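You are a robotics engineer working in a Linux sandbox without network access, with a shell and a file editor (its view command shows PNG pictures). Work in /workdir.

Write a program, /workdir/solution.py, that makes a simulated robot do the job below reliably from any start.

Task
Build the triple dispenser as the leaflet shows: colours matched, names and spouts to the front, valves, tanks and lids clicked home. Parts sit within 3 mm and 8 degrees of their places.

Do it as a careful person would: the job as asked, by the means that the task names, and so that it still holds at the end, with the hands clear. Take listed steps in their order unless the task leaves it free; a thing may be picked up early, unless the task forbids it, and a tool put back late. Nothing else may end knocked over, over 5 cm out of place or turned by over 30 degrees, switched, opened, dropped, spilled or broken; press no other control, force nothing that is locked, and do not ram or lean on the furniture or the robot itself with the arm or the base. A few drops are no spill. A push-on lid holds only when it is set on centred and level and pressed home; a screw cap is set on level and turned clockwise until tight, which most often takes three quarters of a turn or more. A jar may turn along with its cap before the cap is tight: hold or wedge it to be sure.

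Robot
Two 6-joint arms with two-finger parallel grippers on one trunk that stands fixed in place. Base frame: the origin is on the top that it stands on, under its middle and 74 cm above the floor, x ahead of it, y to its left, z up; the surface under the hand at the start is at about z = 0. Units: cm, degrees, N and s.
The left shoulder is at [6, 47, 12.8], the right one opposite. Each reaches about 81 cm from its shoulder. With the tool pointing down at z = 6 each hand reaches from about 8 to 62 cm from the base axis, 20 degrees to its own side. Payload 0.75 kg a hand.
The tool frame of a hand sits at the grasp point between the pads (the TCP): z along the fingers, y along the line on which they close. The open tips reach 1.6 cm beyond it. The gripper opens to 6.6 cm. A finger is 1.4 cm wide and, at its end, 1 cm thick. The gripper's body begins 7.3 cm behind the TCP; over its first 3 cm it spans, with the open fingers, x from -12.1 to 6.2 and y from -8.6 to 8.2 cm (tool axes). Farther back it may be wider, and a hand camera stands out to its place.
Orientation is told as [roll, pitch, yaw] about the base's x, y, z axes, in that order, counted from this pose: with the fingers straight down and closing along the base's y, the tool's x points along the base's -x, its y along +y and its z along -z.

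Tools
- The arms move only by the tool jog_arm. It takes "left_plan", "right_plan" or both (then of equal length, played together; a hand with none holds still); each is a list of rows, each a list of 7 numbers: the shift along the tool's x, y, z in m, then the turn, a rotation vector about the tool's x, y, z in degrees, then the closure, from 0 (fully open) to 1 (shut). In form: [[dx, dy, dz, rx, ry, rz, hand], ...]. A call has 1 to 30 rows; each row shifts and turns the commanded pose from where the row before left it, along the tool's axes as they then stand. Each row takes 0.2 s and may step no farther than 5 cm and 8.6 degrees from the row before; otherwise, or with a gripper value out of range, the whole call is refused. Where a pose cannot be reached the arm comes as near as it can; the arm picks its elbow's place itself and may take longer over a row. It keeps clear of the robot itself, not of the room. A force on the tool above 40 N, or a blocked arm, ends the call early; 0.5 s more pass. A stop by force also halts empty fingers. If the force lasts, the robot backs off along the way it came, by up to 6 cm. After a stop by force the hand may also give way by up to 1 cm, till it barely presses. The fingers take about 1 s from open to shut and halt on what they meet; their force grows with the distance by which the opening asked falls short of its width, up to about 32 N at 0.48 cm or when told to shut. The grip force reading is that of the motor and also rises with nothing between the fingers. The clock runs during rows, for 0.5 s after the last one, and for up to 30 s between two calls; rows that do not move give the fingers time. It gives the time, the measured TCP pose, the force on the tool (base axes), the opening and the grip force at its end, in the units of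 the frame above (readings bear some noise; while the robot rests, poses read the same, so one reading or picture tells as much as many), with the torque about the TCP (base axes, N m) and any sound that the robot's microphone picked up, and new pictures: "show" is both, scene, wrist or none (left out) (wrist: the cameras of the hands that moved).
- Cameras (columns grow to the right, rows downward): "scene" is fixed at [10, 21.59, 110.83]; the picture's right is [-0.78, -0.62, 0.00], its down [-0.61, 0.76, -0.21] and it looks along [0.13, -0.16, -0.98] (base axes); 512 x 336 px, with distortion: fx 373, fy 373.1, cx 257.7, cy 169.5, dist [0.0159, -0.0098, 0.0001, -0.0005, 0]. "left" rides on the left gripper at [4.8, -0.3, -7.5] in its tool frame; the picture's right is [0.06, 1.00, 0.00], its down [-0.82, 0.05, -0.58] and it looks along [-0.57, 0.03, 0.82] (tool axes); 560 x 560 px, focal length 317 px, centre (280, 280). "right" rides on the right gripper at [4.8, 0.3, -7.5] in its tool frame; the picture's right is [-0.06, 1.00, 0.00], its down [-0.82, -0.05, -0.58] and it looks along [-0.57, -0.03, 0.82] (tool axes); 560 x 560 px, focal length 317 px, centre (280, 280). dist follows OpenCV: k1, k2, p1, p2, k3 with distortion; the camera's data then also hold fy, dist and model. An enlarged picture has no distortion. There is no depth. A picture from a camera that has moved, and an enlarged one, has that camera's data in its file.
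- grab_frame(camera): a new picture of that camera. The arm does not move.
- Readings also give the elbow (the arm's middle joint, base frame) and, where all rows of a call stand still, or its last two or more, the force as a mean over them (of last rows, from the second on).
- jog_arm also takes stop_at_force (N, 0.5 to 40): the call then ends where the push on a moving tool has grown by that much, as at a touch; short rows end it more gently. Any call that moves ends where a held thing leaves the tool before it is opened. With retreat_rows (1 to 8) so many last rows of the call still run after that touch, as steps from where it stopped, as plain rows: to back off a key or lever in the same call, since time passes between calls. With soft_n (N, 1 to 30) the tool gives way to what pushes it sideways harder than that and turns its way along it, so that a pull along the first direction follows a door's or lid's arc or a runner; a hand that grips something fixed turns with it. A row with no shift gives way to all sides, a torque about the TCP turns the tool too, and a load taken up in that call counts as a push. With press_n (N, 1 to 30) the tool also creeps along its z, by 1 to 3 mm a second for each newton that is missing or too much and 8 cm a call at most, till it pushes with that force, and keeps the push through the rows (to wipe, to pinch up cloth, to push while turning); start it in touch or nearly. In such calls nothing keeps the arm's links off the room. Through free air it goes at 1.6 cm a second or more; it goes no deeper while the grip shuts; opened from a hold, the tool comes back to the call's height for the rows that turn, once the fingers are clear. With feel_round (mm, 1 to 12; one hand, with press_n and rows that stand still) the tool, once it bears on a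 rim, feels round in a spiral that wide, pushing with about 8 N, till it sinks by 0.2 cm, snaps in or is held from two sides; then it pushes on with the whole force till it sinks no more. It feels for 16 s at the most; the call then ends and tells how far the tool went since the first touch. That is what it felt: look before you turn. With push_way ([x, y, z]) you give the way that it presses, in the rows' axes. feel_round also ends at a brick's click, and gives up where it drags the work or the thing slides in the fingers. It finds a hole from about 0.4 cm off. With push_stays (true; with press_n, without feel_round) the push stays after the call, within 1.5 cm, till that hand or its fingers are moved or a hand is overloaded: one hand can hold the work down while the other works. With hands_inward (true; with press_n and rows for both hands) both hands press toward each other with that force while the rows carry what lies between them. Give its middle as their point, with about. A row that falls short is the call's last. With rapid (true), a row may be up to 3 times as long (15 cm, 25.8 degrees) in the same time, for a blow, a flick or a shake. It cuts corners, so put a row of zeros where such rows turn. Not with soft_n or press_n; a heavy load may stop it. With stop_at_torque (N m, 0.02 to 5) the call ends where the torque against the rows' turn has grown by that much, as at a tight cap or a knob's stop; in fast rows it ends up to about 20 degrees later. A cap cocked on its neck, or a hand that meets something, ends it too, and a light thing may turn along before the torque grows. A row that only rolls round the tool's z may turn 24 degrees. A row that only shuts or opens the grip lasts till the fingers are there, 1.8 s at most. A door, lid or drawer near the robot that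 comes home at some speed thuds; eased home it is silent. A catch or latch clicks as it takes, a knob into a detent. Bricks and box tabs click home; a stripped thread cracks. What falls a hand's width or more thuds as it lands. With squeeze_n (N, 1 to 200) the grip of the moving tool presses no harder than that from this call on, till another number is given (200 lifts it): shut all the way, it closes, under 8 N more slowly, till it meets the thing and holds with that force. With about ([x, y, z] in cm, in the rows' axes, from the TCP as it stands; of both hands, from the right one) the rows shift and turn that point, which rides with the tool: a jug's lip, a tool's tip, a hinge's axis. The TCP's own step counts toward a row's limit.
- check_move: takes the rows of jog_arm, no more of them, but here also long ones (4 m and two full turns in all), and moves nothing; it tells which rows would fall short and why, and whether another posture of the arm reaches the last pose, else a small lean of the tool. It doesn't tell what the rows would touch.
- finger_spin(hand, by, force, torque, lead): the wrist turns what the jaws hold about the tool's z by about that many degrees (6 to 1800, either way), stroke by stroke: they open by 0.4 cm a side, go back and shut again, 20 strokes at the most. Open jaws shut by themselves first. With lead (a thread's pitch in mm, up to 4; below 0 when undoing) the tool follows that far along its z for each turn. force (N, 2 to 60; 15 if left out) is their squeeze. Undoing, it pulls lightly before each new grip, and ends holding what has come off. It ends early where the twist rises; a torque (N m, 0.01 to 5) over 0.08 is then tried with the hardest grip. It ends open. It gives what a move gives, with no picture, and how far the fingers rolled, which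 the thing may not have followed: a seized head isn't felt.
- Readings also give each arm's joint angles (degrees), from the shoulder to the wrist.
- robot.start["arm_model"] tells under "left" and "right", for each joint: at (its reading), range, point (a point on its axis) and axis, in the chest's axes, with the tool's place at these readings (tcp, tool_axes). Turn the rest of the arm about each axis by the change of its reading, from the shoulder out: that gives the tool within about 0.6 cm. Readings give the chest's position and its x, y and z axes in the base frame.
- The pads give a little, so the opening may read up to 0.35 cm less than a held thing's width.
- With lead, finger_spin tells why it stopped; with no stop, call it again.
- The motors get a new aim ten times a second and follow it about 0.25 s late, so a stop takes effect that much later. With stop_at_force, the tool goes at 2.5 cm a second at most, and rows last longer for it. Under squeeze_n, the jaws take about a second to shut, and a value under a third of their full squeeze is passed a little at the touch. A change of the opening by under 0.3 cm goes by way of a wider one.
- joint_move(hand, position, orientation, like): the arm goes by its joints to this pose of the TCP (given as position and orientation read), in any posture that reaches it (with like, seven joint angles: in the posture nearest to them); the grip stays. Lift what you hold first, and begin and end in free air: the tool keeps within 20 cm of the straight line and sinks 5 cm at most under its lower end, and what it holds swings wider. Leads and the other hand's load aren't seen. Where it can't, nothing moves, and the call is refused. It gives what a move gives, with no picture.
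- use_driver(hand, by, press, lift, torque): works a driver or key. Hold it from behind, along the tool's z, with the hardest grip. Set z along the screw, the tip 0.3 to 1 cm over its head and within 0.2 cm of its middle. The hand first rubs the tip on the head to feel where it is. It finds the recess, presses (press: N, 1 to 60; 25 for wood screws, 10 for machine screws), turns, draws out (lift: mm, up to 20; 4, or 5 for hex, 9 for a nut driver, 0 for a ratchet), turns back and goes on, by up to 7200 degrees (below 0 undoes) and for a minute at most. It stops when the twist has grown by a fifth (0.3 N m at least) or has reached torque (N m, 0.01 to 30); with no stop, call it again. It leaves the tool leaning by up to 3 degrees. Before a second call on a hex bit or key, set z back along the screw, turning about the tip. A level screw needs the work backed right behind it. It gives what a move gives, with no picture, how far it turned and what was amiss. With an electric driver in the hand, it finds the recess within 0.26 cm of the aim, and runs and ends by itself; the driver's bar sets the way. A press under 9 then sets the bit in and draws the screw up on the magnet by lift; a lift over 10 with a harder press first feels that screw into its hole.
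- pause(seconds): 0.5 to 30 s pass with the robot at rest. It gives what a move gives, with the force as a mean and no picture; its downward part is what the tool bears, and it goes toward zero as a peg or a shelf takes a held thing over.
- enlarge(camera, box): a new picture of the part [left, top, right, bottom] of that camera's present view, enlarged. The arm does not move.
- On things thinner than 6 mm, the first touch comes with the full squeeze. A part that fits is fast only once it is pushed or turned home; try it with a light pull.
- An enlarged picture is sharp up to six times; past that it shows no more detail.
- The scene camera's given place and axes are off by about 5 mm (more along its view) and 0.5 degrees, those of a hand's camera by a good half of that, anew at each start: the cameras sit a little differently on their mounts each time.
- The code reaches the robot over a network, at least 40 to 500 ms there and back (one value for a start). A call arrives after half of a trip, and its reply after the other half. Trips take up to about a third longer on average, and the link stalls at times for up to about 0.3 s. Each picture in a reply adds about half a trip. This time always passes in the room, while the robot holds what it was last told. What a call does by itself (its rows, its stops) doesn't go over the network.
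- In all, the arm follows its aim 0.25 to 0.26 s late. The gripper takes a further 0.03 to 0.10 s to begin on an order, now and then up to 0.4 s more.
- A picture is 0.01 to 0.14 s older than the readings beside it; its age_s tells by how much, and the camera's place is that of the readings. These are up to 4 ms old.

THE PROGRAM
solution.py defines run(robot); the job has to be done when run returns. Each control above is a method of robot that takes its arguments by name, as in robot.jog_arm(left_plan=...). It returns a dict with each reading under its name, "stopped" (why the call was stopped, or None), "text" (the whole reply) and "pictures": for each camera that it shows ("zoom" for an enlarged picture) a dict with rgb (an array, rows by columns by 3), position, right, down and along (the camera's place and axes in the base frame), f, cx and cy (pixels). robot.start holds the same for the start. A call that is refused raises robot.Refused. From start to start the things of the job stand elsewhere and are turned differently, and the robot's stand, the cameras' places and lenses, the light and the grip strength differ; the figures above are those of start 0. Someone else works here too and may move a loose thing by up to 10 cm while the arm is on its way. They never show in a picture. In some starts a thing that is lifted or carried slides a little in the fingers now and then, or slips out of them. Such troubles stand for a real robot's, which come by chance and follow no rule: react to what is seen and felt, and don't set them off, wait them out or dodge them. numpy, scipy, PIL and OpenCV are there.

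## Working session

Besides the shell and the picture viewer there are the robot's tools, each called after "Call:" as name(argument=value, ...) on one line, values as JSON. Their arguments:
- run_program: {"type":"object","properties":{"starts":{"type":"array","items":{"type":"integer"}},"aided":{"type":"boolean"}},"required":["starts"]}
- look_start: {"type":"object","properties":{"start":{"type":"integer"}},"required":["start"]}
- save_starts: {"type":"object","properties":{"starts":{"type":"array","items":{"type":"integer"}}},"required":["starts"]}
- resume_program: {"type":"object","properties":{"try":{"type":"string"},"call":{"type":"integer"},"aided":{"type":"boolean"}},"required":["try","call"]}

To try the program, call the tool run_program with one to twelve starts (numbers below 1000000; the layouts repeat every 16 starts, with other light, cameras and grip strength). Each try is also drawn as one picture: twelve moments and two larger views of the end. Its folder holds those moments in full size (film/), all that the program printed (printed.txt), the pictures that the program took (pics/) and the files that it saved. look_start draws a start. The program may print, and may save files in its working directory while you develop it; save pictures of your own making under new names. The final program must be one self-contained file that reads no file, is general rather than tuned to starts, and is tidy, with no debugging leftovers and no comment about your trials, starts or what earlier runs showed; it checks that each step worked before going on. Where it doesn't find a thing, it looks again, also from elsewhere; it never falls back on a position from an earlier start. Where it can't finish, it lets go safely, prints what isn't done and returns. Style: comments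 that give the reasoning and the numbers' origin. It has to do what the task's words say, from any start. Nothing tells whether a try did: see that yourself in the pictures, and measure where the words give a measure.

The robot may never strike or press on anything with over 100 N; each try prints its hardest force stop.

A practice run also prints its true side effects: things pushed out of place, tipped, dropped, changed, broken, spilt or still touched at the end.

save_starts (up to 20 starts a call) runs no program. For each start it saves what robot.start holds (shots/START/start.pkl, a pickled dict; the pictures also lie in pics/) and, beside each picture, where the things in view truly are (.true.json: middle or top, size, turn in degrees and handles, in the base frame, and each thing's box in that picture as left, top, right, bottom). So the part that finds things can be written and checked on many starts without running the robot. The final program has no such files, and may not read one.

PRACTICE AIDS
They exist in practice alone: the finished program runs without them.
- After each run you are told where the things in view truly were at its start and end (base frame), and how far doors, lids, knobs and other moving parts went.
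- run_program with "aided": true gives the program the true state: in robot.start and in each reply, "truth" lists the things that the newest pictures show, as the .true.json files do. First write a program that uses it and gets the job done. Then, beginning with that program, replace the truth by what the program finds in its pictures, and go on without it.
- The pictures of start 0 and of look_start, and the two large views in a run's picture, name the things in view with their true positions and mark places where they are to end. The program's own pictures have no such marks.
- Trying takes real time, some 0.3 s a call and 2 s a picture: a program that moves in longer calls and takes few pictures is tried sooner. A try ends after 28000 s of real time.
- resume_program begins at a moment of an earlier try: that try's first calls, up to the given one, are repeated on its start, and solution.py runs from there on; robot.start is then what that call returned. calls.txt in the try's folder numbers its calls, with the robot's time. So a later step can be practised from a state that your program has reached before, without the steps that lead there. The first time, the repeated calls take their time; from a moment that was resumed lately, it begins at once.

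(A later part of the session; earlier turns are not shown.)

```bash
cd /workdir/runs; sed -n 670,700p 052_start170/detail.txt | cut -c1-220; grep -n "leaflet" 052_start170/detail.txt 052_start179/detail.txt | cut -c1-250; sed -n 236,266p 052_start179/detail.txt | cut -c1-200
```

```text
      fit 160 seated tank inf c622 64 0.06 [-0.02  0.01 -0.22 -0.60 -0.81  0.05] [0.09 0.09 0.22]
PRINT Trying again: the orange tank does not sit in its place.
 = examine orange tank [35.96 -9.01 10.47] c622
      fit 161 base False c625 166 0.80 [ 0.09 -0.04 -0.02 -0.03 -0.21 -0.15] [0.03 0.02 0.07]
      fit 162 base True c628 217 0.92 [ 0.04  0.01 -0.11 -0.06 -0.01 -0.12] [0.03 0.03 0.04]
      find_pose score 0.09 resting False lead 0.0
   examined False 2 middle [35.40 -8.29  3.79] tilt 10 resting False fallen False front True truth ([36.5, 0.0, 10.4], 0)
 = examine orange tank [56.85 -2.46  4.25] c631
      fit 163 base False c633 0 0.00 [0.00 0.00 0.00 0.00 0.00 0.00] [0.25 0.23 0.24]
      fit 164 base False c637 0 0.00 [0.00 0.00 0.00 0.00 0.00 0.00] [0.24 0.24 0.22]
      find_pose score 0.82 resting False lead 4.0
      fit 165 base False c640 0 0.00 [0.00 0.00 0.00 0.00 0.00 0.00] [0.22 0.24 0.21]
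      fit 166 base False c644 0 0.00 [0.00 0.00 0.00 0.00 0.00 0.00] [0.25 0.25 0.23]
      find_pose score 0.83 resting False lead 8.0
   examined True 4 middle [56.42 -2.53  4.64] tilt 137 resting False fallen True front True truth ([56.9, -1.7, 4.5], 137)

== orange tank [59.16 -2.47] right tilt -48 cost 11.1 -> [16.50  6.46] t1196 c645 [80.53 35.64 75.70 -0.47 67.49 20.70]
      fit 167 table c647 92 0.07 [-0.01  0.00 -0.01 -4.81  2.26  0.00] [0.63 0.30 0.58]
TROUBLE the orange tank is not where it was []
PRINT Trying again: the orange tank is not where it was.
 = examine orange tank [56.45 -2.32  3.60] c650
      fit 168 base False c652 0 0.00 [0.00 0.00 0.00 0.00 0.00 0.00] [0.25 0.23 0.24]
      fit 169 base False c656 0 0.00 [0.00 0.00 0.00 0.00 0.00 0.00] [0.23 0.23 0.22]
      find_pose score 0.84 resting False lead 4.0
      fit 170 base False c659 0 0.00 [0.00 0.00 0.00 0.00 0.00 0.00] [0.22 0.24 0.21]
      fit 171 base False c663 0 0.00 [0.00 0.00 0.00 0.00 0.00 0.00] [0.24 0.25 0.23]
      find_pose score 0.84 resting False lead 8.0
   examined True 4 middle [56.41 -2.53  4.64] tilt 137 resting False fallen True front True truth ([56.9, -1.7, 4.5], 137)

== orange tank [59.15 -2.47] right tilt -48 cost 11.1 -> [16.50  6.46] t1243 c664 [80.52 35.66 75.67 -0.47 67.52 20.70]
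      fit 172 table c666 90 0.07 [-0.01 -0.01 -0.02 -3.87  1.91  0.03] [0.62 0.32 0.58]
052_start170/detail.txt:8:white [array([149.00, 141.50, 114.00]), array([123.00, 111.00,  88.00])] leaflet [array([57.05, -0.82])]
052_start179/detail.txt:8:white [array([130.00, 123.00, 110.00]), array([147.50, 138.00, 123.50])] leaflet [array([56.83, 17.32])]
    c248 [ 0.05  0.04  2.27  0.04  0.03 -0.25] F [ 1.50 -0.10  2.50] step [-0.00  0.92  0.76 -0.08 -1.59]
    c249 [-0.00  0.03  1.47  0.06 -0.17  0.05] F [ 1.40 -0.40  2.60] step [-0.00  0.90  0.77 -0.12 -1.69]
    c250 [-0.06  0.07  0.52  0.07  0.02  0.24] F [1.60 0.30 2.40] step [-0.00  1.11  0.59 -0.08 -1.61]
  lower [0.05 0.60 0.60] from [-0.06  0.07  0.52  0.07  0.02  0.24] drag 2.6
    c251 [-0.05 -0.02  0.14  0.10  0.03  0.28] F [1.30 0.30 2.50] step [-0.00  0.66  0.26 -0.14 -0.93]
    c252 [-0.07  0.01 -0.03  0.08  0.12  0.29] F [0.60 0.10 2.10] step [-0.00  0.14  0.02  0.05 -0.19]
      fit 60 held c255 153 0.76 [ 0.04  0.00  0.05 -0.11  0.60  0.13] [0.02 0.01 0.01]
      held moved [-0.06  0.01 -0.05  0.11  0.60 -0.13] w 4.49 True
   INJECT travel 16 20 [36.88  1.34  8.83] c257
DONE o.val l0 DROP:travel
      fit 61 base True c261 355 0.85 [-0.03 -0.01  0.05  0.07  0.08  0.17] [0.02 0.01 0.02]
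      fit 62 seated valve inf c261 42 0.10 [-0.01  0.01 -0.07  0.11 -0.80  0.21] [0.10 0.09 0.34]
      fit 63 base True c264 213 0.71 [-0.01 -0.01 -0.01 -0.08  0.05  0.02] [0.03 0.01 0.03]
      fit 64 seated valve inf c264 58 0.07 [ 0.02  0.01  0.17 -2.60  2.76 -0.10] [0.10 0.09 0.24]
PRINT Trying again: the orange valve does not sit in its place.
SNAPSHOT valve 264
 = examine orange valve [36.84  1.30  4.63] c264
      fit 65 base True c266 416 0.95 [ 0.01 -0.05  0.07 -0.46 -0.12  0.06] [0.01 0.01 0.02]
      fit 66 base True c269 350 0.96 [ 0.04 -0.02 -0.12 -0.11  0.12 -0.10] [0.02 0.01 0.02]
      find_pose score -0.02 resting True lead 0.1
   examined False 2 middle [35.96  3.07  2.77] tilt 90 resting True fallen False front True truth ([53.7, 11.6, 2.3], 90)
 = examine orange valve [55.82 12.48  1.91] c272
      fit 67 base False c274 23 1.00 [ 0.06 -0.03  0.00 -0.06 -0.09  0.01] [0.08 0.04 0.09]
      fit 68 base False c277 0 0.00 [0.00 0.00 0.00 0.00 0.00 0.00] [0.20 0.23 0.18]
      find_pose score 0.87 resting True lead 0.9
      fit 69 base False c280 0 0.00 [0.00 0.00 0.00 0.00 0.00 0.00] [0.26 0.24 0.21]
      fit 70 base False c283 61 0.95 [ 0.06 -0.03 -0.08  0.07 -0.04  0.07] [0.10 0.11 0.07]
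      find_pose score 0.91 resting True lead 3.0
   examined True 4 middle [55.34 11.67  2.32] tilt 90 resting True fallen True front True truth ([53.7, 11.6, 2.3], 90)

== strainer [47.23 17.85] left tilt 0 cost 4.0 -> [13.00 16.50] t567 c284 [-77.07   3.56 125.05   0.00  51.39   0.00]
```

View /workdir/runs/052_start170/o167.jpg

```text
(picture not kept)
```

```bash
cd /workdir; cat src/30_vision.py
```

```text
# ---------------------------------------------------------------------------
# Vision. A thing's pose is found by moving its model until the model's
# outline lies on the edges of the right colour in the picture.
# ---------------------------------------------------------------------------

def table_colour(pixels):
    """The commonest tint among the lighter pixels: that of the bare table."""
    light = pixels.sum(1)
    pixels = pixels[light >= 0.75 * np.percentile(light, 75)] + 1.0
    tint = np.log(pixels[:, [0, 2]] / pixels[:, [1]])
    middle = np.median(tint, 0)
    for radius in (0.15, 0.08, 0.05, 0.05):
        distance = norm(tint - middle, axis=1)
        near = distance <= max(radius, distance.min())
        middle = np.median(tint[near], 0)
    return np.median(pixels[near], 0)


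def likeness(pixels, colour):
    """How much pixels (divided by the table's colour) look like this colour:
    about 0 for the table and 1 for a solid part. Black and white are told by
    ratios of brightness, so that a shadow does not weaken their edges."""
    red, green, blue = np.moveaxis(pixels, -1, 0)
    mean = (red + green + blue) / 3
    if colour == "black":
        return -np.log(np.maximum(np.maximum(red, green), blue) + 0.04) / 1.2
    if colour.startswith("shade"):
        return np.log(mean + 0.06) / 0.35
    if colour == "white":
        return np.log(np.minimum(np.minimum(red, green), blue) + 0.15) / 0.45
    warm = (red - blue) * 0.707 / (mean + 0.08)
    leafy = (2 * green - red - blue) * 0.408 / (mean + 0.08)
    if colour == "pale":
        # Unlike the beige table, it is neutral; the dark base and the blue parts are much bluer still.
        return np.clip(-warm / 0.07, -0.05, 1) * np.clip(3 + 10 * warm, 0, 1) * np.clip(5 * mean - 2.5, 0, 1) * (leafy < 0.12)
    if colour == "orange":
        return np.clip(warm / 0.6, -0.05, 1.3)
    if colour == "green":
        return np.clip(leafy / 0.42, -0.05, 1.3)
    return np.clip((-warm - 0.1 - np.maximum(leafy, 0)) / 0.62, -0.05, 1.3)


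class View:
    """One picture. Its methods take points and poses in the camera's axes."""

    def __init__(self, picture, white):
        self.image = (picture["rgb"] / white).astype(np.float32)
        self.size = np.array(self.image.shape[1::-1])
        self.f = picture["f"]
        self.centre = np.array([picture["cx"], picture["cy"]]) - 0.5

    def shrunk(self, factor):
        picture = {"rgb": cv2.resize(self.image, None, fx=1 / factor, fy=1 / factor, interpolation=cv2.INTER_AREA),
                   "f": self.f / factor, "cx": (self.centre[0] + 0.5) / factor, "cy": (self.centre[1] + 0.5) / factor}
        return View(picture, 1)

    def pixels(self, points):
        return self.centre + self.f * points[..., :2] / np.maximum(points[..., 2:], 0.3)

    def rays(self, pixels):
        return np.concatenate([(pixels - self.centre) / self.f, np.ones(pixels.shape[:-1] + (1,))], -1)

    def inside(self, pixels, border=4):
        return ((pixels > border) & (pixels < self.size - 1 - border)).all(-1)

    def sample(self, pixels):
        flat = pixels.reshape(len(pixels), -1, 2).astype(np.float32)
        values = cv2.remap(self.image, flat[..., 0], flat[..., 1], cv2.INTER_LINEAR,
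                           borderMode=cv2.BORDER_REPLICATE)
        return values.reshape(pixels.shape[:-1] + (3,))

    def cast(self, scene, pixels):
        """Which of the scene's (solid, pose) each pixel shows (-1: none), and at what depth."""
        rays, depth, which = self.rays(pixels), np.full(len(pixels), np.inf), np.full(len(pixels), -1)
        for index, (solid, pose) in enumerate(scene):
            corners = apply(pose, solid.corners)
            if corners[:, 2].max() < 0.3:
                continue
            hull = self.pixels(corners)
            near = np.flatnonzero(((pixels > hull.min(0)) & (pixels < hull.max(0))).all(1))
            if len(near):
                normals = solid.planes[:, :3] @ pose[:3, :3].T
                slope = rays[near] @ normals.T + 1e-12
                reach = (normals @ pose[:3, 3] - solid.planes[:, 3]) / slope
                enter = np.where(slope < 0, reach, 0).max(1)
                leave = np.where(slope > 0, reach, np.inf).min(1)
                hit = (enter < leave) & (enter < depth[near])
                depth[near[hit]], which[near[hit]] = enter[hit], index
        return which, depth

    def mask(self, scene, grow=0):
        mask = np.zeros(self.image.shape[:2], np.uint8)
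        for solid, pose in scene:
            corners = apply(pose, solid.corners)
            if corners[:, 2].min() > 0.3:
                hull = cv2.convexHull(np.round(self.pixels(corners) * 8).astype(np.int32))
                cv2.fillConvexPoly(mask, hull, 1, shift=3)
        return (cv2.dilate(mask, np.ones((2 * grow + 1,) * 2, np.uint8)) if grow else mask) > 0

    def coverage(self, solid, pose, others):
        """The share of a solid's visible face that shows its colour; 1 if too little is visible to tell."""
        pixels = np.argwhere(self.mask([(solid, pose)]))[::5, ::-1].astype(float)
        pixels = pixels[self.cast([(solid, pose)] + others, pixels)[0] == 0]
        return (likeness(self.sample(pixels[:, None]), solid.colour) > 0.3).mean() if len(pixels) > 60 else 1.0

    def align(self, solids, pose, others, reach):
        """Slides a model up to `reach` pixels to where its colours stand out
        most from what surrounds it. Gives the new pose and that contrast."""
        drawn = self.mask([(solid, pose) for solid in solids if solid.colour])
        if not drawn.any():
            return pose, 0.0
        x, y, width, height = cv2.boundingRect(drawn.astype(np.uint8))
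        room = reach + 6
        window = np.s_[max(y - room, 0):y + height + room, max(x - room, 0):x + width + room]
        free, total = ~self.mask(others)[window], 0.0
        for colour in {solid.colour for solid in solids} - {None}:
            shape = self.mask([(solid, pose) for solid in solids if solid.colour == colour and not solid.hole])
            shape = (shape & ~self.mask([(solid, pose) for solid in solids if solid.hole]))[window].astype(np.float32)
            pattern = shape - cv2.GaussianBlur(shape, (0, 0), 3)
            like = likeness(self.image[window], colour).clip(0, 1.3)
            detail = cv2.copyMakeBorder((like - cv2.GaussianBlur(like, (0, 0), 8)) * free, *[reach] * 4, cv2.BORDER_CONSTANT)
            total = total + cv2.matchTemplate(detail, pattern, cv2.TM_CCORR) / (np.abs(pattern).sum() + 30)
        _, contrast, _, place = cv2.minMaxLoc(total)
        middle = np.array([x + width / 2, y + height / 2])
        return frame(rotation=swing(self.rays(middle), self.rays(middle + place - reach))) @ pose, contrast

    def outline(self, solid, pose, step):
        """Points every `step` pixels round a solid's outline: in its own axes,
        in the picture, and the outward directions there."""
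        corners = apply(pose, solid.corners)
        if corners[:, 2].min() < 1:
            return np.zeros((0, 3)), np.zeros((0, 2)), np.zeros((0, 2))
        flat = self.pixels(corners)
        a = cv2.convexHull(flat.astype(np.float32), returnPoints=False)[:, 0]
        b = np.roll(a, -1)
        sides = flat[b] - flat[a]
        lengths = norm(sides, axis=1) + 1e-9
        ends = np.r_[0, np.cumsum(lengths)]
        along = np.arange(step / 2, ends[-1], step)
        k = np.searchsorted(ends, along) - 1
        a, b, share = a[k], b[k], ((along - ends[k]) / lengths[k])[:, None]
        pixels = flat[a] + share * sides[k]
        normals = sides[k, ::-1] * (1, -1) / lengths[k, None]
        normals *= np.sign(((pixels - flat.mean(0)) * normals).sum(1))[:, None]
        share = share * corners[a, 2:] / (share * corners[a, 2:] + (1 - share) * corners[b, 2:])
        return solid.corners[a] * (1 - share) + solid.corners[b] * share, pixels, normals

    def edges(self, pixels, normals, colour, reach):
        """Looks up to `reach` pixels along each normal for the step out of this
        colour. Gives the edge's offset and its strength."""
        steps = np.arange(-reach - 4, reach + 4.1, 0.5)
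        sideways = np.array([-1.5, 0, 1.5])[:, None] * (normals[:, ::-1] * (1, -1))[:, None, None]
        line = self.sample(pixels[:, None, None] + steps[:, None, None] * normals[:, None, None] + sideways).mean(2)
        # A face seen at a glancing angle mirrors the room and keeps only a quarter
        # of its colour. Levelling off the scale makes its outer edge the strongest.
        like = likeness(line, colour)
        total = np.cumsum(0.55 * np.tanh(like / 0.3) if colour in COLOURS else like, 1)
        k, rows = np.arange(8, len(steps) - 8), np.arange(len(pixels))
        strength = (total[:, k - 1] - total[:, k - 6] - total[:, k + 5] + total[:, k]) / 5
        strength = np.abs(strength) if colour.startswith("shade") else strength
        best = np.argmax(np.minimum(strength, 0.4 + 0.3 * strength) * (1 - 0.5 * (steps[k] / reach) ** 2), 1)
        # The share of each pixel that has the inner colour places the edge to a fraction of a pixel.
        around = line[rows[:, None], k[best, None] + np.arange(-7, 8)]
        inner, outer = around[:, 1:4].mean(1), around[:, -4:-1].mean(1)
        contrast = inner - outer
        share = np.einsum("nkc,nc->nk", around[:, 3:-3] - outer[:, None], contrast)
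        share = np.clip(share / ((contrast ** 2).sum(1, keepdims=True) + 1e-9), 0, 1)
        return steps[k[best]] + (share.sum(1) - 4.5) / 2, strength[rows, best]


class Fit:
    """A model fitted to a view.

    `pose` and `cov` say where the solids are expected in the camera's axes and
    how surely (as a twist in the solids' own axes); `others` are the (solid,
    pose) that may hide them. Afterwards `pose` and `cov` include what the
    picture shows, `seen` counts the outline points that ought to be visible
    and `support` is the share of them that lie on an edge."""

    # Neighbouring edge points share their errors, so each counts as worse than it is.
    EDGE_SIGMA = 1.3
    WEAKEST_EDGE = 0.14

    def __init__(self, view, solids, pose, cov, others=(), reaches=(14, 8, 4, 3), step=5):
        self.view, self.solids, self.others, self.step = view, solids, list(others), step
        prior, change = np.linalg.inv(cov), np.zeros(6)
        self.pose, self.information = pose, np.zeros((6, 6))
        # An enlarged picture also enlarges what the model has wrong.
        scale = float(np.clip(view.f / 450, 1, 2))
        sigma = self.EDGE_SIGMA * scale
        for reach in np.round(np.multiply(reaches, scale)):
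            points, targets, normals = self.measure(reach)
            for width in (reach, 0.6 * reach, 0.35 * reach, 0.35 * reach):
                error, slopes = self.errors(points, targets, normals)
                weights = 1 / (1 + (error / width) ** 2) ** 2 / max(sigma, 0.35 * reach) ** 2
                self.information = slopes.T @ (slopes * weights[:, None])
                change -= np.linalg.solve(self.information + prior, slopes.T @ (weights * error) + prior @ change)
                self.pose = pose @ twist(change)
        self.on_edge = np.abs(self.errors(points, targets, normals)[0]) < sigma
        self.targets = targets
        self.cov = np.linalg.inv(self.information + prior)
        self.change = change
        self.hits = int(self.on_edge.sum())
        self.support = self.hits / max(self.seen, 1)

    def measure(self, reach):
        view = self.view
        drawn = [(k, s) for k, s in enumerate(self.solids) if s.colour]
        outlines = [view.outline(solid, self.pose, self.step) for _, solid in drawn]
        owner = np.concatenate([np.full(len(o[0]), k) for (k, _), o in zip(drawn, outlines)]).astype(int)
        points, pixels, normals = (np.concatenate(column) for column in zip(*outlines))
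        scene = [(solid, self.pose) for solid in self.solids] + self.others
        colours = np.array([solid.colour or "" for solid, _ in scene] + [""])
        colour, hole = colours[owner], np.array([s.hole for s in self.solids])[owner]
        # A point counts if nothing lies before it, and its own colour does not go on beyond it.
        own = len(self.solids)
        within = view.cast(scene, pixels - 0.7 * normals)[0]
        beyond, behind = view.cast(scene, pixels + 3 * normals)
        depth = apply(self.pose, points)[:, 2]
        open_beyond = (colours[beyond] != colour) & ((beyond < own) | (behind > depth - 0.6))
        visible = (within < own) & (colours[within] == colour) & (hole | open_beyond) & view.inside(pixels)
        normals = np.where(hole[:, None], -normals, normals)
        found, offsets = np.zeros(len(points), bool), np.zeros(len(points))
        for name in set(colour[visible]):
            k = np.flatnonzero(visible & (colour == name))
            offsets[k], strength = view.edges(pixels[k], normals[k], name, reach)
            found[k] = strength > self.WEAKEST_EDGE
        # An edge that borders on something nearer is that thing's edge. One where
        # another thing of the same colour ends tells nothing either way.
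        targets = pixels + offsets[:, None] * normals
        inner = view.cast(self.others, (targets - 1.5 * normals)[found])[0]
        outer, distance = view.cast(self.others, (targets + 2 * normals)[found])
        shared = (colours[own:][inner] == colour[found]) & (colours[own:][outer] != colour[found])
        self.seen = int(visible.sum() - shared.sum())
        found[found] = (distance > depth[found] - 0.6) & ~shared
        return points[found], targets[found], normals[found]

    def errors(self, points, targets, normals):
        """The points' distances from their edges, and how these change with a twist."""
        seen = apply(self.pose, points)
        depth = np.maximum(seen[:, 2:], 0.3)
        slope = np.c_[normals, -(normals * seen[:, :2]).sum(1, keepdims=True) / depth] * self.view.f / depth
        slope = slope @ self.pose[:3, :3]
        error = ((self.view.pixels(seen) - targets) * normals).sum(1)
        return error, np.c_[slope, np.radians(np.cross(points, slope))]
```

```bash
cd /workdir; cat src/50_eye.py
```

```text
# ---------------------------------------------------------------------------
# The hand cameras, tied to the calibration.
# ---------------------------------------------------------------------------

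# What no model of a fixed thing gets right: shifts and turns of its fit.
MODEL_ERROR = spread(0.025, 0.025, 0.04, 0.15, 0.15, 0.08)


class Eye:
    """The camera on an arm's hand, with its latest picture."""

    def __init__(self, arm):
        self.arm, self.calibration = arm, arm.calibration
        picture = arm.robot.start["pictures"][arm.side]
        # The fingers fill the sides of a picture from row 205 down.
        self.white, self.tints = table_colour(picture["rgb"][:200].reshape(-1, 3)), []
        self.view = View(picture, self.white)
        self.find_mount()

    def receive(self, reply, name):
        picture = reply["pictures"][name]
        self.arm.ear.hear(reply)
        self.arm.is_read_at(picture_pose(picture) @ inv(self.arm.nominal_mount))
        return picture

    def look(self):
        picture = self.receive(self.arm.robot.grab_frame(camera=self.arm.side), self.arm.side)
        self.balance(picture)
        self.view = View(picture, self.white)
        return self.view

    def balance(self, picture):
        """Exposure and cast differ from camera to camera, so colours are told relative to
        the table's. That is learnt from high views of the stretch before the leaflet."""
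        camera = self.arm.camera()
        pixels = np.stack(np.meshgrid(np.arange(0, 560, 6), np.arange(0, 200, 6)), -1).reshape(-1, 2)
        rays = self.view.rays(pixels) @ camera[:3, :3].T
        ground = camera[:2, 3] + rays[:, :2] * camera[2, 3] / np.maximum(-rays[:, 2:], 0.01)
        columns, rows = pixels[(np.abs(ground - (28, 0)) < (18, 55)).all(1)].T
        if camera[2, 3] > 24 and len(rows) > len(pixels) / 2:
            self.tints.append(table_colour(picture["rgb"][rows, columns]))
            self.white = np.median(self.tints, 0)

    def zoom(self, point, radius):
        """An enlarged view of a ball round a point."""
        seen = apply(inv(self.arm.camera()), point)
        half = np.clip(self.view.f * radius / max(seen[2], 1), self.view.size[0] / 12, self.view.size[0] / 2 - 1)
        middle = np.clip(self.view.pixels(seen), half, self.view.size - half)
        box = [int(round(value)) for value in (*(middle - half), *(middle + half))]
        return View(self.receive(self.arm.robot.enlarge(camera=self.arm.side, box=box), "zoom"), self.white)

    def find_mount(self):
        """The fingers' outline tells how the camera really sits on the hand."""
        rows = Calibration.MOUNT[self.arm.side]

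        def expect():
            slopes = np.zeros((6, 40))
            slopes[:, rows] = -adjoint(self.arm.mount())
            return inv(self.arm.mount()), slopes

        pose, slopes = expect()
        fit = Fit(self.view, finger_solids(self.arm.opening), pose, slopes @ self.calibration.cov @ slopes.T,
                  reaches=(30, 22, 12, 6, 3, 3), step=3)
        if fit.support > 0.8:
            self.calibration.update(expect, fit, spread(0.02, 0.02, 0.03, 0.05, 0.05, 0.05))

    def fingers(self, margin=0.12):
        return [(solid, inv(self.arm.mount())) for solid in finger_solids(self.arm.opening, margin)]

    def scene(self, things):
        """These things as (solid, pose) in the camera's axes."""
        to_camera = inv(self.arm.camera())
        return [(solid, to_camera @ thing.pose) for thing in things for solid in thing.solids]

    def carried(self, part):
        """The same for a part in this hand, whose pose is in the tool's axes."""
        return [(solid, inv(self.arm.mount()) @ part.pose) for solid in part.solids] if part else []

    def expectation(self, pose, on_base):
        """A function that predicts where the camera sees a pose, given in the
        dispenser's axes or the robot's, and how that depends on the calibration."""
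        side = self.arm.side

        def expect():
            slopes = np.zeros((6, 40))
            world = self.calibration.base() @ pose if on_base else pose
            if on_base:
                slopes[:, Calibration.BASE] = adjoint(inv(world) @ frame(self.calibration.state[:3]))[:, [0, 1, 2, 5]]
            joints = -adjoint(inv(world) @ self.arm.pose()) @ jacobian(self.arm.true_joints(), side)
            slopes[:, Calibration.OFFSETS[side]] = slopes[:, Calibration.PLAY[side]] = joints
            slopes[:, Calibration.MOUNT[side]] = -adjoint(inv(world) @ self.arm.camera())
            return inv(self.arm.camera()) @ world, slopes

        return expect

    def fit(self, solids, expect, own, others, view=None):
        """Fits solids near where they are expected, searching as far as that is in doubt."""
        view = view or self.view
        pose, slopes = expect()
        cov = 2 * slopes @ self.calibration.cov @ slopes.T + own
        corners = np.concatenate([solid.corners for solid in solids if solid.colour])
        seen = apply(pose, corners)
        corners = corners[view.inside(view.pixels(seen), -40) & (seen[:, 2] > 1)]
        changes = np.linalg.cholesky(cov).T
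        moved = np.array([(view.pixels(apply(pose @ twist(change), corners)) - view.pixels(apply(pose, corners))).ravel()
                          for change in changes])
        reach = int(np.clip(2.5 * norm(moved) / max(len(corners), 1) ** 0.5, 5, 60))

        def fit_from(start):
            return Fit(view, solids, start, cov, others, reaches=(min(reach, 14), min(reach, 8), 5, 3, 3))

        fit = fit_from(view.align(solids, pose, others, reach)[0] if reach > 9 else pose)
        if fit.support < 0.7 and reach > 40 and fit.seen > 100:
            # So far off, a large thing is not only shifted but warped. It is sought
            # again from a grid of starts along the two ways that are most in doubt.
            ways = np.linalg.svd(moved, full_matrices=False)[0].T[:2] @ changes
            starts = [view.align(solids, pose @ twist(steps @ ways), others, 24)
                      for steps in itertools.product(np.arange(-1.8, 1.9, 0.6), repeat=2)]
            starts.sort(key=lambda start: -start[1])
            fit = max([fit] + [fit_from(start) for start, _ in starts[:4]], key=lambda fit: fit.hits)
        return fit

    def find_dispenser(self):
        """Searches the picture, redrawn as from above, for the three coloured
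        pairs of rims. Gives a score (near 3 for a clear view), pose and colour order."""
        per_cm, best = 2.5, (0.0, None, None)
        steps = np.arange(-34, 34, 1 / per_cm)
        across = np.abs(np.arange(-10, 11)) / per_cm
        for yaw in range(-24, 25, 4):
            ahead = shift(34, 0, 0) @ turn(z=yaw)
            columns = dict.fromkeys(COLOURS, 0.0)
            for x, z, (a, b) in ((0, DECK + SOCKET_RIM, (2.5, 2.5)), (SLOT_X, FLOOR + SLOT_RIM, (0.9, 2.9))):
                grid = np.stack(np.meshgrid(steps + x, steps, [z], indexing="ij"), -1)[:, :, 0]
                pixels = self.view.pixels(apply(inv(self.arm.camera()) @ ahead, grid))
                above = self.view.sample(pixels)
                off_rim = np.maximum(across[:, None] - a, across - b)
                near, far = np.exp(-(off_rim / 0.4) ** 2), np.exp(-off_rim ** 2)
                for colour in COLOURS:
                    like = likeness(above, colour).clip(0, 1) * self.view.inside(pixels)
                    rim = cv2.filter2D(like, -1, near / near.sum() - far / far.sum())
                    columns[colour] = columns[colour] + np.sqrt(cv2.dilate(rim, None).clip(0))
            for order in itertools.permutations(COLOURS):
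                total = sum(np.roll(columns[colour], round(k * PITCH * per_cm), 1) for colour, k in zip(order, (-1, 0, 1)))
                _, score, _, (j, i) = cv2.minMaxLoc(cv2.GaussianBlur(total, (0, 0), 1))
                if score > best[0]:
                    best = score, ahead @ shift(steps[i], steps[j]), order
        return best

    def leaflet_scores(self, poses):
        """For each pose, how much whiter the picture is inside the sheet's edges than outside."""
        across, up = np.linspace(-20, 20, 24), np.linspace(1, 20, 8)
        white = likeness(cv2.GaussianBlur(self.view.image, (0, 0), 1), "white").clip(0, 1.2)
        white[self.view.mask(self.fingers(0.4))] = np.nan
        sides = []
        for inset in (0.6, -0.6):
            edge = [(inset, y, 0) for y in across] + [(x, y, 0) for x in up for y in both(21 - inset)]
            edge = np.c_[apply(turn(y=-60), edge), np.ones(len(edge))]
            pixels = self.view.pixels((edge @ (inv(self.arm.camera()) @ poses).transpose(0, 2, 1))[..., :3])
            columns, rows = np.moveaxis(np.round(pixels).astype(int).clip(0, self.view.size - 1), -1, 0)
            sides.append(np.where(self.view.inside(pixels), white[rows, columns], np.nan))
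        return np.nansum((sides[0] - sides[1]).clip(-0.4, 0.4), 1)

    def spot(self, known):
        """The loose parts in the picture. `known` things are looked past."""
        view, camera = self.view, self.arm.camera()
        others = self.scene(known) + self.fingers()
        rays = view.rays(np.stack(np.meshgrid(*map(np.arange, view.size)), -1)) @ camera[:3, :3].T
        ground = camera[:3, 3] + rays * (camera[2, 3] - 2) / np.maximum(-rays[..., 2:], 0.01)
        # Past 60 degrees from the vertical, things hide each other and their places are too unsure.
        free = (-rays[..., 2] > 0.5 * norm(rays, axis=2)) & (np.abs(ground[..., :2] - (38, 0)) < (36, 70)).all(2)
        free &= ~view.mask(others, grow=2)
        smooth, found = cv2.GaussianBlur(view.image, (0, 0), 1), []
        for colour in (*COLOURS, "black", "white"):
            like = likeness(smooth, colour)
            if colour == "white":
                like = like - cv2.morphologyEx(like, cv2.MORPH_OPEN, np.ones((25, 25), np.uint8))
            patches = (like > (0.55 if colour == "black" else 0.25)) & free
            for contour in cv2.findContours(patches.astype(np.uint8), cv2.RETR_EXTERNAL, cv2.CHAIN_APPROX_NONE)[0]:
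                contour = contour if colour in COLOURS else cv2.convexHull(contour)
                if cv2.contourArea(contour) > 50:
                    blob = (cv2.drawContours(np.zeros(free.shape, np.uint8), [contour], 0, 1, -1) > 0) & free
                    match = blob.sum() > 50 and self.identify(blob, colour, float(np.median(like[blob])), free, others)
                    if match:
                        found.append(match)
                        free &= ~view.mask(self.scene([match]))
        return found

    def strays(self, part, known):
        """Where patches lie that have about a part's colour and size and are none of the `known` things, the likeliest first."""
        view, camera, others, found = self.view, self.arm.camera(), self.scene(known) + self.fingers(0.5), []
        shows = patches(view, part.colour, others) > 0
        shows = cv2.morphologyEx(shows.astype(np.uint8), cv2.MORPH_OPEN, np.ones((3, 3), np.uint8))
        _, _, sizes, middles = cv2.connectedComponentsWithStats(shows)
        size = np.ptp(whole_solids(part.kind, part.colour)[0].corners, axis=0)
        for area, middle, depth in zip(sizes[1:, cv2.CC_STAT_AREA], middles[1:], view.cast(others, middles[1:])[1]):
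            ray = camera[:3, :3] @ view.rays(middle)
            depth = min(depth, camera[2, 3] / max(-ray[2], 0.01)) - size.min() / 2
            share, point = area * (depth / view.f) ** 2 / (size.prod() / size.min()), camera[:3, 3] + depth * ray
            # The robot's own dark feet and pole are left out.
            on_table = (np.abs(point - (36, 0, 8)) < (36, 75, 10)).all() and norm(point[:2]) > 9
            if 0.25 < share < 3 and depth > 12 and on_table and norm(np.abs(point[:2]) - SHOULDERS["left"][:2]) > 12:
                found.append((abs(np.log(share)), point))
        return [point for _, point in sorted(found, key=lambda stray: stray[0])]

    def identify(self, blob, colour, depth_of_colour, free, others):
        """Tries each kind of part on a patch of colour. Gives the part that fits best, if any does."""
        view, camera, best = self.view, self.arm.camera(), (0, None)
        # The table shows through a tank, which leaves it little more than half the colour.
        kinds = ["tank"] * (depth_of_colour < 0.9) + ["plate", "valve", "lid"] * (depth_of_colour > 0.6)
        kinds = {"white": ["strainer"], "black": ["seal"]}.get(colour, kinds)
        target = np.argwhere(blob).mean(0)[::-1]

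        def on_table(pixel, height):
            ray = camera[:3, :3] @ view.rays(pixel)
            return (camera[:3, 3] - ray * (camera[2, 3] - height) / ray[2]) * (1, 1, 0)

        for kind in kinds:
            trials = []
            for yaw in range(0, {"plate": 180, "valve": 90}.get(kind, 1), 15):
                part = Thing(kind, colour, turn(z=yaw))
                height = part.middle()[2]
                part.pose[:3, 3] = on_table(target, height)
                for _ in range(3):
                    shape = view.mask(self.scene([part])[:1]) & free
                    moments = cv2.moments(shape.astype(np.uint8))
                    middle = np.array([moments["m10"], moments["m01"]]) / moments["m00"] if shape.any() else target
                    part.pose[:3, 3] += on_table(target, height) - on_table(middle, height)
                trials.append(((shape & blob).sum() / (shape | blob).sum(), part))
            overlap, part = max(trials, key=lambda trial: trial[0])
            if overlap > 0.5:
                fit = self.fit(part.solids, self.expectation(part.pose, False), spread(0.4, 0.4, 0.05, 0.3, 0.3, 8), others)
                part.pose, part.evidence = camera @ fit.pose, fit.hits * fit.support * overlap ** 2
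                score = overlap + fit.support
                if fit.support > 0.6 and fit.hits > 6 and score > best[0]:
                    best = score, part
        return best[1]

    def read_front(self, part, others):
        """Looks closely for a plate's name or a valve's spout. If the picture
        tells, turns the part's pose so that they face its front and returns True."""
        if part.kind == "plate" and abs(self.facing(part)) < 0.33:
            return False
        view = self.zoom(part.middle(), 6)
        others = self.scene(others) + self.fingers()
        fit = self.fit(part.solids, self.expectation(part.pose, False), spread(0.15, 0.15, 0.05, 0.3, 0.3, 3), others, view)
        if fit.support < 0.6:
            return False

        def visible(points, pose):
            """The pixels of those of the points that nothing hides."""
            seen = apply(pose, points)
            pixels = view.pixels(seen)
            depth = view.cast([(solid, pose) for solid in part.solids[:2]] + others, pixels)[1]
            return pixels[view.inside(pixels) & (depth > seen[:, 2] - 0.1)]

        if part.kind == "plate":
            away = 0 if self.facing(part) > 0 else 180
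            grid = [(-0.7, y, z) for y in np.linspace(-1.6, 1.6, 50) for z in np.linspace(1.1, 1.9, 12)]
            pixels = visible(grid, fit.pose @ turn(z=away))
            if len(pixels) < len(grid) / 2:
                return False
            # White letters lift the colour's weakest channel well above that of the bare face.
            weakest = view.sample(pixels[:, None]).min(2)
            lettered = (weakest > 1.5 * np.percentile(weakest, 20) + 0.03).mean()
            if 0.03 < lettered < 0.1:
                return False
            yaw = away if lettered >= 0.1 else away + 180
        else:
            # Polished metal mirrors light and dark in streaks, where the table is even.
            light = np.log(cv2.GaussianBlur(view.image.mean(2), (0, 0), 1.5) + 0.1)
            streaks = np.hypot(*np.gradient(light)) * view.f / fit.pose[2, 3]
            grid = [(x, y, 1.5) for x in np.linspace(-4.6, -3, 16) for y in np.linspace(-0.4, 0.4, 7)]
            shares = []
            for yaw in range(0, 360, 90):
                columns, rows = visible(grid, fit.pose @ turn(z=yaw)).astype(int).T
                shares.append((streaks[rows, columns] > 1.0).mean() if len(rows) > 25 else np.nan)
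            shares = np.array(shares)
            if (shares > 0.35).sum() != 1 or (shares > 0.2).sum() != 1:
                return False
            yaw = 90 * np.nanargmax(shares)
        part.pose, part.front_known = part.pose @ turn(z=yaw), True
        return True

    def facing(self, part):
        """The cosine between a part's front and the way to the camera."""
        way = self.arm.camera()[:3, 3] - part.middle()
        return -part.pose[:3, 0] @ way / norm(way)
```

```bash
cd /workdir; cat src/10_geom.py src/40_arm.py
```

```text
import collections
import functools
import itertools
import re

import cv2
import numpy as np
from scipy.linalg import block_diag
from scipy.ndimage import binary_fill_holes, gaussian_filter
from scipy.optimize import lsq_linear
from scipy.spatial import ConvexHull
from scipy.spatial.transform import Rotation

# ---------------------------------------------------------------------------
# Geometry. Lengths are in cm, angles in degrees, poses are 4 x 4 matrices.
# A twist is a small change of pose: three shifts and a rotation vector.
# ---------------------------------------------------------------------------

norm = np.linalg.norm


def rot(vector):
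    return cv2.Rodrigues(np.radians(np.asarray(vector, float)))[0]


def rotvec(pose):
    return Rotation.from_matrix(pose[:3, :3]).as_rotvec(degrees=True)


def frame(position=(0, 0, 0), rotation=np.eye(3)):
    pose = np.eye(4)
    pose[:3, :3], pose[:3, 3] = rotation, position
    return pose


def shift(x=0.0, y=0.0, z=0.0):
    return frame((x, y, z))


def turn(x=0.0, y=0.0, z=0.0):
    return frame(rotation=rot((x, y, z)))


def inv(pose):
    return frame(-pose[:3, :3].T @ pose[:3, 3], pose[:3, :3].T)


def apply(pose, points):
    return np.asarray(points, float) @ pose[:3, :3].T + pose[:3, 3]


def twist(x):
    return frame(x[:3], rot(x[3:]))


def untwist(pose):
    return np.r_[pose[:3, 3], rotvec(pose)]


def adjoint(pose):
    """Carries a twist given in the axes of `pose` into the axes of its parent."""
    R, p = pose[:3, :3], pose[:3, 3]
    return np.block([[R, np.radians(np.cross(p, R.T).T)], [np.zeros((3, 3)), R]])


def spread(*sigmas):
    return np.diag(np.square(sigmas, dtype=float))


def heading(pose):
    return np.degrees(np.arctan2(pose[1, 0], pose[0, 0]))


def angle_between(a, b):
    return np.degrees(np.arctan2(norm(np.cross(a, b)), np.dot(a, b)))


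def swing(a, b):
    """The smallest rotation that takes the direction a to the direction b."""
    axis = np.cross(a, b)
    return rot(axis / (norm(axis) + 1e-12) * angle_between(a, b))


# ---------------------------------------------------------------------------
# The arms. Joints: waist, shoulder, elbow, forearm roll, wrist pitch, tool
# roll. Link lengths and ranges are those of robot.start["arm_model"].
# ---------------------------------------------------------------------------

SHOULDERS = {"left": np.array([6.0, 47.0, 12.8]), "right": np.array([6.0, -47.0, 12.8])}
UPPER_ARM, FOREARM, HAND = np.array([6.0, 0.0, 30.0]), 30.0, 19.97
JOINT_AXES = (2, 1, 1, 2, 1, 2)
DOWN = frame(rotation=np.diag([-1.0, 1.0, -1.0]))    # the tool at roll = pitch = yaw = 0


class Trouble(Exception):
    """A step did not go as meant, and may be tried again."""


def tool_at(x, y, z, yaw=0.0, tilt=0.0):
    return shift(x, y, z) @ turn(z=yaw) @ turn(y=tilt) @ DOWN


def links(q, side):
    """The frame of each joint after it has turned, and last the tool's."""
    pose, frames = frame(SHOULDERS[side]), []
    offsets = (0, 0, 0), (0, 0, 0), UPPER_ARM, (0, 0, FOREARM), (0, 0, 0), (0, 0, 0)
    for angle, axis, offset in zip(q, JOINT_AXES, offsets):
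        pose = pose @ frame(offset, rot(np.eye(3)[axis] * angle))
        frames.append(pose)
    return frames + [pose @ shift(z=HAND)]


def forward(q, side):
    return links(q, side)[-1]


def jacobian(q, side):
    """The tool's twist, in its own axes, for a degree of each joint."""
    *joints, tool = links(q, side)
    return np.array([adjoint(inv(tool) @ joint)[:, 3 + axis] for joint, axis in zip(joints, JOINT_AXES)]).T


def inverse(pose, side):
    """The joint angles for a tool pose, elbow up, or None beyond the reach."""
    x, y, z = pose[:3, 3] - HAND * pose[:3, 2] - SHOULDERS[side]
    upper, span = norm(UPPER_ARM), norm((x, y, z))
    bend = (span ** 2 - upper ** 2 - FOREARM ** 2) / (2 * upper * FOREARM)
    if abs(bend) >= 1:
        return None
    bend, crook = np.arccos(bend), np.arctan2(UPPER_ARM[0], UPPER_ARM[2])
    lean = np.arctan2(np.hypot(x, y), z) - np.arctan2(FOREARM * np.sin(bend), upper + FOREARM * np.cos(bend))
    arm = np.degrees([np.arctan2(y, x), lean - crook, bend + crook])
    rest = (rot((0, 0, arm[0])) @ rot((0, arm[1] + arm[2], 0))).T @ pose[:3, :3]
    return np.r_[arm, np.degrees([np.arctan2(rest[1, 2], rest[0, 2]), np.arccos(np.clip(rest[2, 2], -1, 1)),
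                                  np.arctan2(rest[2, 1], -rest[2, 0])])]


def lifted(pose, height, side):
    """The joints that hold the tool this much higher. Where that is out of
    reach, the hand leans back towards its shoulder just as far as needed."""
    outward = (pose[:3, 3] - SHOULDERS[side]) * (1, 1, 0)
    axis = np.cross(outward, (0, 0, 1)) / norm(outward)
    for lean in range(0, 64, 4):
        q = inverse(frame(pose[:3, 3] + (0, 0, height), rot(axis * lean) @ pose[:3, :3]), side)
        if q is not None and q[2] > 24 and q[4] < 123 and abs(q[5]) < 171:
            return q
    return None


def picture_pose(picture):
    axes = np.c_[picture["right"], picture["down"], picture["along"]]
    return frame(picture["position"], Rotation.from_matrix(axes).as_matrix())


def read_pose(reading, side):
    turned = Rotation.from_euler("xyz", reading[side + "_orientation"], degrees=True)
    return frame(reading[side + "_position"], turned.as_matrix()) @ DOWN


class Calibration:
    """A Kalman filter for what the readings do not tell: the dispenser's place
    (x, y, z, heading) and, for each arm, the offsets of its joints, their
    momentary play and how its camera sits on the hand."""

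    BASE = slice(0, 4)
    OFFSETS = {"left": slice(4, 10), "right": slice(22, 28)}
    PLAY = {"left": slice(10, 16), "right": slice(28, 34)}
    MOUNT = {"left": slice(16, 22), "right": slice(34, 40)}
    PLAY_SIGMA = np.array([0.1, 0.12, 0.12, 0.2, 0.2, 0.2])

    def __init__(self):
        # Most of the 2 to 6 degrees that a hand is off come from its wrist.
        arm = [1.0, 1.0, 1.0, 2.8, 2.0, 2.5, *self.PLAY_SIGMA, 0.25, 0.25, 0.35, 0.3, 0.3, 0.3]
        self.state, self.cov = np.zeros(40), spread(3, 3, 0.2, 3, *arm, *arm)

    def base(self):
        return shift(*self.state[:3]) @ turn(z=self.state[3])

    def offsets(self, side):
        return self.state[self.OFFSETS[side]] + self.state[self.PLAY[side]]

    def moved(self, side, travel):
        """The play of a joint is partly forgotten as the arm moves."""
        keep = np.ones(40)
        keep[self.PLAY[side]] = np.exp(-(np.abs(travel) + 0.3 * np.abs(travel).max()) / 25 - 0.01)
        self.state *= keep
        self.cov *= np.outer(keep, keep)
        self.cov[self.PLAY[side], self.PLAY[side]] += np.diag((1 - keep[self.PLAY[side]] ** 2) * self.PLAY_SIGMA ** 2)

    def update(self, expect, fit, own):
        """Takes in a fit. `expect()` gives the pose that the state predicts for
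        it and how that changes with the state; `own` is the covariance of what
        the state does not cover."""
        weight = fit.information @ np.linalg.inv(np.eye(6) + own @ fit.information)
        before = self.state.copy()
        for _ in range(3):
            pose, slopes = expect()
            gain = self.cov @ slopes.T @ np.linalg.solve(np.eye(6) + weight @ slopes @ self.cov @ slopes.T, weight)
            self.state = before + gain @ (untwist(inv(pose) @ fit.pose) + slopes @ (self.state - before))
        self.cov -= gain @ slopes @ self.cov
        self.cov = (self.cov + self.cov.T) / 2


class Ear:
    """Keeps each "snap" of a catch that takes and each "pop" of one that lets go."""

    def __init__(self):
        self.sounds = []
        self.column = None      # where a hand works, or has last worked
        self.popped = []        # that column for each pop not yet seen to

    def hear(self, reply):
        sounds = re.findall("snap|pop", reply.get("heard") or "")
        self.sounds += sounds
        self.popped += [self.column] * sounds.count("pop")

    def listen(self):
        """A function that tells whether a catch has taken since now."""
        start = len(self.sounds)
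        return lambda: "snap" in self.sounds[start:]


class Arm:
    """One arm. Poses are true ones, as far as the calibration knows them; `q`
    are the joint angles as read and `command` those that the motors aim at."""

    # Weight keeps each joint this far from its aim, before it is measured.
    SAG = np.array([0.0, -0.45, -0.1, 0.0, 0.0, 0.0])
    # Torque for a degree between aim and joint, in N cm.
    STIFFNESS = np.array([300.0, 560.0, 470.0, 150.0, 130.0, 40.0])
    # On the way down, friction reads as an upward force of about 3 N that wavers by 1 N; a rise of 2.5 N is a touch.
    DRAG, TOUCH = 3.0, 2.5

    def __init__(self, robot, side, calibration, ear):
        self.robot, self.side, self.calibration, self.ear = robot, side, calibration, ear
        self.q, self.closure = inverse(read_pose(robot.start, side), side), 0.0
        self.take(robot.start)
        self.sag, self.way = self.SAG.copy(), np.zeros(6)
        self.drag = self.DRAG       # as read in the present descent
        self.command = self.q + self.sag
        self.nominal_mount = inv(read_pose(robot.start, side)) @ picture_pose(robot.start["pictures"][side])

    def take(self, reply):
        self.opening = reply[self.side + "_grip_width"]
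        self.force = (reply.get(self.side + "_mean force") or reply[self.side + "_contact_force"])[2]
        self.ear.hear(reply)
        self.is_read_at(read_pose(reply, self.side))

    def is_read_at(self, pose):
        q = inverse(pose, self.side)
        self.calibration.moved(self.side, q - self.q)
        self.q = q

    def true_joints(self):
        return self.q + self.calibration.offsets(self.side)

    def pose(self):
        return forward(self.true_joints(), self.side)

    def mount(self):
        return self.nominal_mount @ twist(self.calibration.state[Calibration.MOUNT[self.side]])

    def camera(self):
        return self.pose() @ self.mount()

    def joints_for(self, pose):
        q = inverse(pose, self.side)
        if q is None:
            raise Trouble(f"the {self.side} hand does not reach that far")
        return q - self.calibration.offsets(self.side)

    def levers(self, point):
        """How a degree of each joint shifts this point of the tool and turns the tool, in the robot's axes."""
        axes = self.pose()[:3, :3]
        return adjoint(frame(-axes @ point, axes)) @ jacobian(self.true_joints(), self.side)

    def band(self, q):
        """How far friction keeps each joint behind its aim; the shoulder's grows with its load."""
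        reach = norm((forward(q, self.side)[:3, 3] - SHOULDERS[self.side])[:2])
        return np.array([0.06, 0.35 + 0.0165 * reach, 0.48, 0.14, 0.26, 0.17])

    def steps(self, postures):
        """The rows from each of these postures to the next."""
        poses = [forward(q, self.side) for q in postures]
        changes = [untwist(inv(a) @ b) for a, b in zip(poses, poses[1:])]
        return [[*(change[:3] / 100).tolist(), *change[3:].tolist(), self.closure] for change in changes]

    def rows(self, commands):
        """Rows that lead the aim through these joint angles, evenly in each
        joint, and at most nine tenths of the longest allowed."""
        rows = []
        for command in commands:
            count = int(np.abs(command - self.command).max() / 10) + 1
            while True:
                more = self.steps(np.linspace(self.command, command, count + 1))
                size = max(max(norm(row[:3]) / 0.045, norm(row[3:6]) / 7.7) for row in more)
                if size <= 1:
                    break
                count = max(count + 1, int(count * size))
            rows, self.command = rows + more, command
        return rows

    def still(self, count):
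        return [[0, 0, 0, 0, 0, 0, self.closure]] * count

    def send(self, rows, **options):
        """Plays rows. If they are cut short, the robot aims at where it stands."""
        for first in range(0, len(rows), 30):
            reply = self.robot.jog_arm(**{self.side + "_plan": rows[first:first + 30]}, **options)
            self.take(reply)
            short = re.search("out of reach.*", reply["text"])
            if reply["stopped"] or short:
                self.command, self.sag, self.way = self.q.copy(), self.SAG.copy(), np.zeros(6)
                raise Trouble(f"the {self.side} arm ended early: {reply['stopped'] or short.group()}")

    def rest(self):
        """Gives fingers that have lost their hold the time to shut."""
        self.take(self.robot.pause(seconds=1))

    def may_go(self, pose):
        """Whether the robot's guard against meeting itself lets the hand come down to a pose."""
        postures = np.linspace(self.command, self.joints_for(shift(z=4) @ pose), 5)
        rows = self.steps([*postures, self.joints_for(pose)])
        return "robot's body" not in self.robot.check_move(**{self.side + "_plan": rows})["text"]

    def follow(self, waypoints):
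        """Moves through joint waypoints, leading each joint by its friction."""
        commands, last, start = [], self.q, self.q
        for q in waypoints:
            self.way = np.where(np.abs(q - last) > 0.03, np.sign(q - last), self.way)
            commands.append(q + self.sag + self.way * self.band(q))
            last = q
        self.send(self.rows(commands) + self.still(2))
        if np.abs(last - self.q).max() > 3:
            # That is more than friction or weight can do: the aim is not where it was thought to be.
            self.command = self.command + self.q - last
        else:
            # A joint that has moved lies at the edge of its band, which shows its sag.
            # The waist bears no weight, so what it is off by is mostly chance.
            self.sag += (np.abs(self.q - start) > 0.12) * (last - self.q) * (0.3, 0.8, 0.8, 0.6, 0.6, 0.6)

    def line(self, goal):
        """Moves the tool straight to a pose, at about 12 cm a second."""
        start = self.pose()
        change = untwist(inv(start) @ goal)
        count = int(max(norm(change[:3]) / 2.5, norm(change[3:]) / 4)) + 1
        self.follow([self.joints_for(start @ twist(change * k / count)) for k in range(1, count + 1)])

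    def rise(self, height):
        q = lifted(self.pose(), height, self.side)
        if q is None:
            raise Trouble(f"the {self.side} hand cannot go up")
        self.line(forward(q, self.side))

    def nudge(self, step):
        """Adds a little to the aim. Joints that go on the way they went keep
        their friction, so this is far more exact than a fresh aim would be."""
        self.way = np.where(np.abs(step) > 0.03, np.sign(step), self.way)
        self.send(self.rows([self.command + step]) + self.still(2))

    def slack(self, step):
        """What a shoulder or elbow that has to turn back for a step needs first to get across its friction."""
        way, lead = np.sign(step) * (np.abs(step) > 0.15) * (0, 1, 1, 0, 0, 0), self.command - self.sag - self.q
        return (way * self.band(self.q) - lead) * (way * lead < 0)

    def error(self, goal, point):
        """The shift of a point of the tool, and the turn, that are missing to a pose."""
        pose = self.pose()
        return np.r_[apply(goal, point) - apply(pose, point), rotvec(goal @ inv(pose))]

    def height(self, goal, point):
        return -self.error(goal, point)[2]

    def sinking(self, point):
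        """The joint steps for a centimetre straight down."""
        return np.linalg.lstsq(self.levers(point), (0, 0, -1, 0, 0, 0), rcond=None)[0]

    def steering(self, goal, point, down, gain):
        """The joint steps that lower a point of the tool and make up `gain` of
        what else it is off. Shoulder and elbow stick for long once they turn
        back, so they are only hurried or held back, and the wrist does the rest."""
        plain, weights = down * self.sinking(point), 1 / np.array([0.02, 0.02, 0.2, 0.4, 0.4, 0.3])
        wish = gain * self.error(goal, point) * (1, 1, 0, 0.7, 0.7, 0.7)
        most = np.r_[0.6 * np.abs(plain[1:3]) + 1e-3, np.full(3, np.inf)]
        return plain + np.r_[0, lsq_linear(self.levers(point)[:, 1:] * weights[:, None], wish * weights, (-most, most)).x]

    def approach(self, goal, point, height):
        """Homes in on a goal while coming down through free air to this height
        over it. Strides of about 0.8 cm are long enough to break every joint loose."""
        self.drag = self.DRAG
        for count in range(10):
            above = self.height(goal, point) - height
            if above < 0.2:
                return
            step = self.steering(goal, point, above / np.ceil(above / 0.95), 0.75)
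            step += self.slack(step)
            # The waist sticks and then jumps, so it is only told where it belongs.
            step[0] = self.joints_for(goal)[0] + self.sag[0] - self.command[0]
            self.nudge(step)
            if self.force > self.drag + 3 * self.TOUCH:
                break
            self.drag = max(self.drag, self.force) if count else self.force
        raise Trouble(f"the {self.side} hand met something on its way down")

    def lower(self, goal, point, height, stride, gain=0.0):
        """Goes on down after an approach. Gives False if the tool comes to bear
        on something, or a catch takes, before it is at this height."""
        snapped = self.ear.listen()
        for _ in range(20):
            before = self.height(goal, point)
            if before < height + 0.08:
                return True
            down = min(stride, before - height)
            self.nudge(self.steering(goal, point, down, gain))
            missed = down - before + self.height(goal, point)
            if snapped():
                break
            if self.force - self.drag > self.TOUCH * (1 if missed > 0.4 * down else 3):
                # While the arm is held up, the soft wrist goes on and pushes sideways; that is taken back.
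                self.nudge(-max(missed, 0) * self.sinking(point))
                break
        return False

    def press(self, point, done, most):
        """Pushes straight down at a point of the tool until done(), with up to
        `most` newtons. An aim deep in the work would wind up the wrist and lever
        the column over, so a step is mostly the joints' torques for 1.8 N, and
        only for the rest the little way that a catch gives."""
        step = 0.05 * self.sinking(point) - 1.8 * np.degrees(self.levers(point)[2]) / self.STIFFNESS
        for _ in range(most):
            if done() or self.force > self.drag + most:
                break
            self.nudge(step)
        return done()

    def tap(self, goal, point, done, forces):
        """Pushes on something about as high as the shoulder until done(), with one of these forces
        after the other. There the shoulder alone moves the tool straight down and up, so no other
        joint drags it sideways. Each push is one call, as the aim drifts between calls."""
        shoulder, lever = np.eye(6)[1], -self.levers(point)[2, 1]
        down, newton = shoulder / lever, shoulder * np.degrees(lever) / self.STIFFNESS
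        # With its aim in the middle of its friction, the wrist yields to either side at under 2 N.
        relax = -self.way * self.band(self.q) * (0, 0, 0, 1, 1, 1)
        for count in range(10):
            above = self.height(goal, point) - 0.45
            if above < 0.1 or done() or self.force > self.drag + 3 * self.TOUCH:
                break
            self.nudge(down * min(above, 0.45) + (0 if count else relax + self.slack(shoulder)))
        level = self.command + down * min(self.height(goal, point), 0.55)
        clear = level - 1.5 * down - 2 * self.band(self.q) * shoulder
        for force in forces:
            push = [] if done() else [level + force * newton - short * down for short in (0.7, 0.5, 0.3, 0.1, 0)]
            self.send(self.rows(push) + self.still(1) + self.rows([clear]) + self.still(2))
            if done():
                break
        self.way = -shoulder

    def grip(self, opening, squeeze=200):
        self.closure = float(np.clip(1 - opening / 6.6, 0, 1))
        self.send(self.still(3), squeeze_n=squeeze)
```

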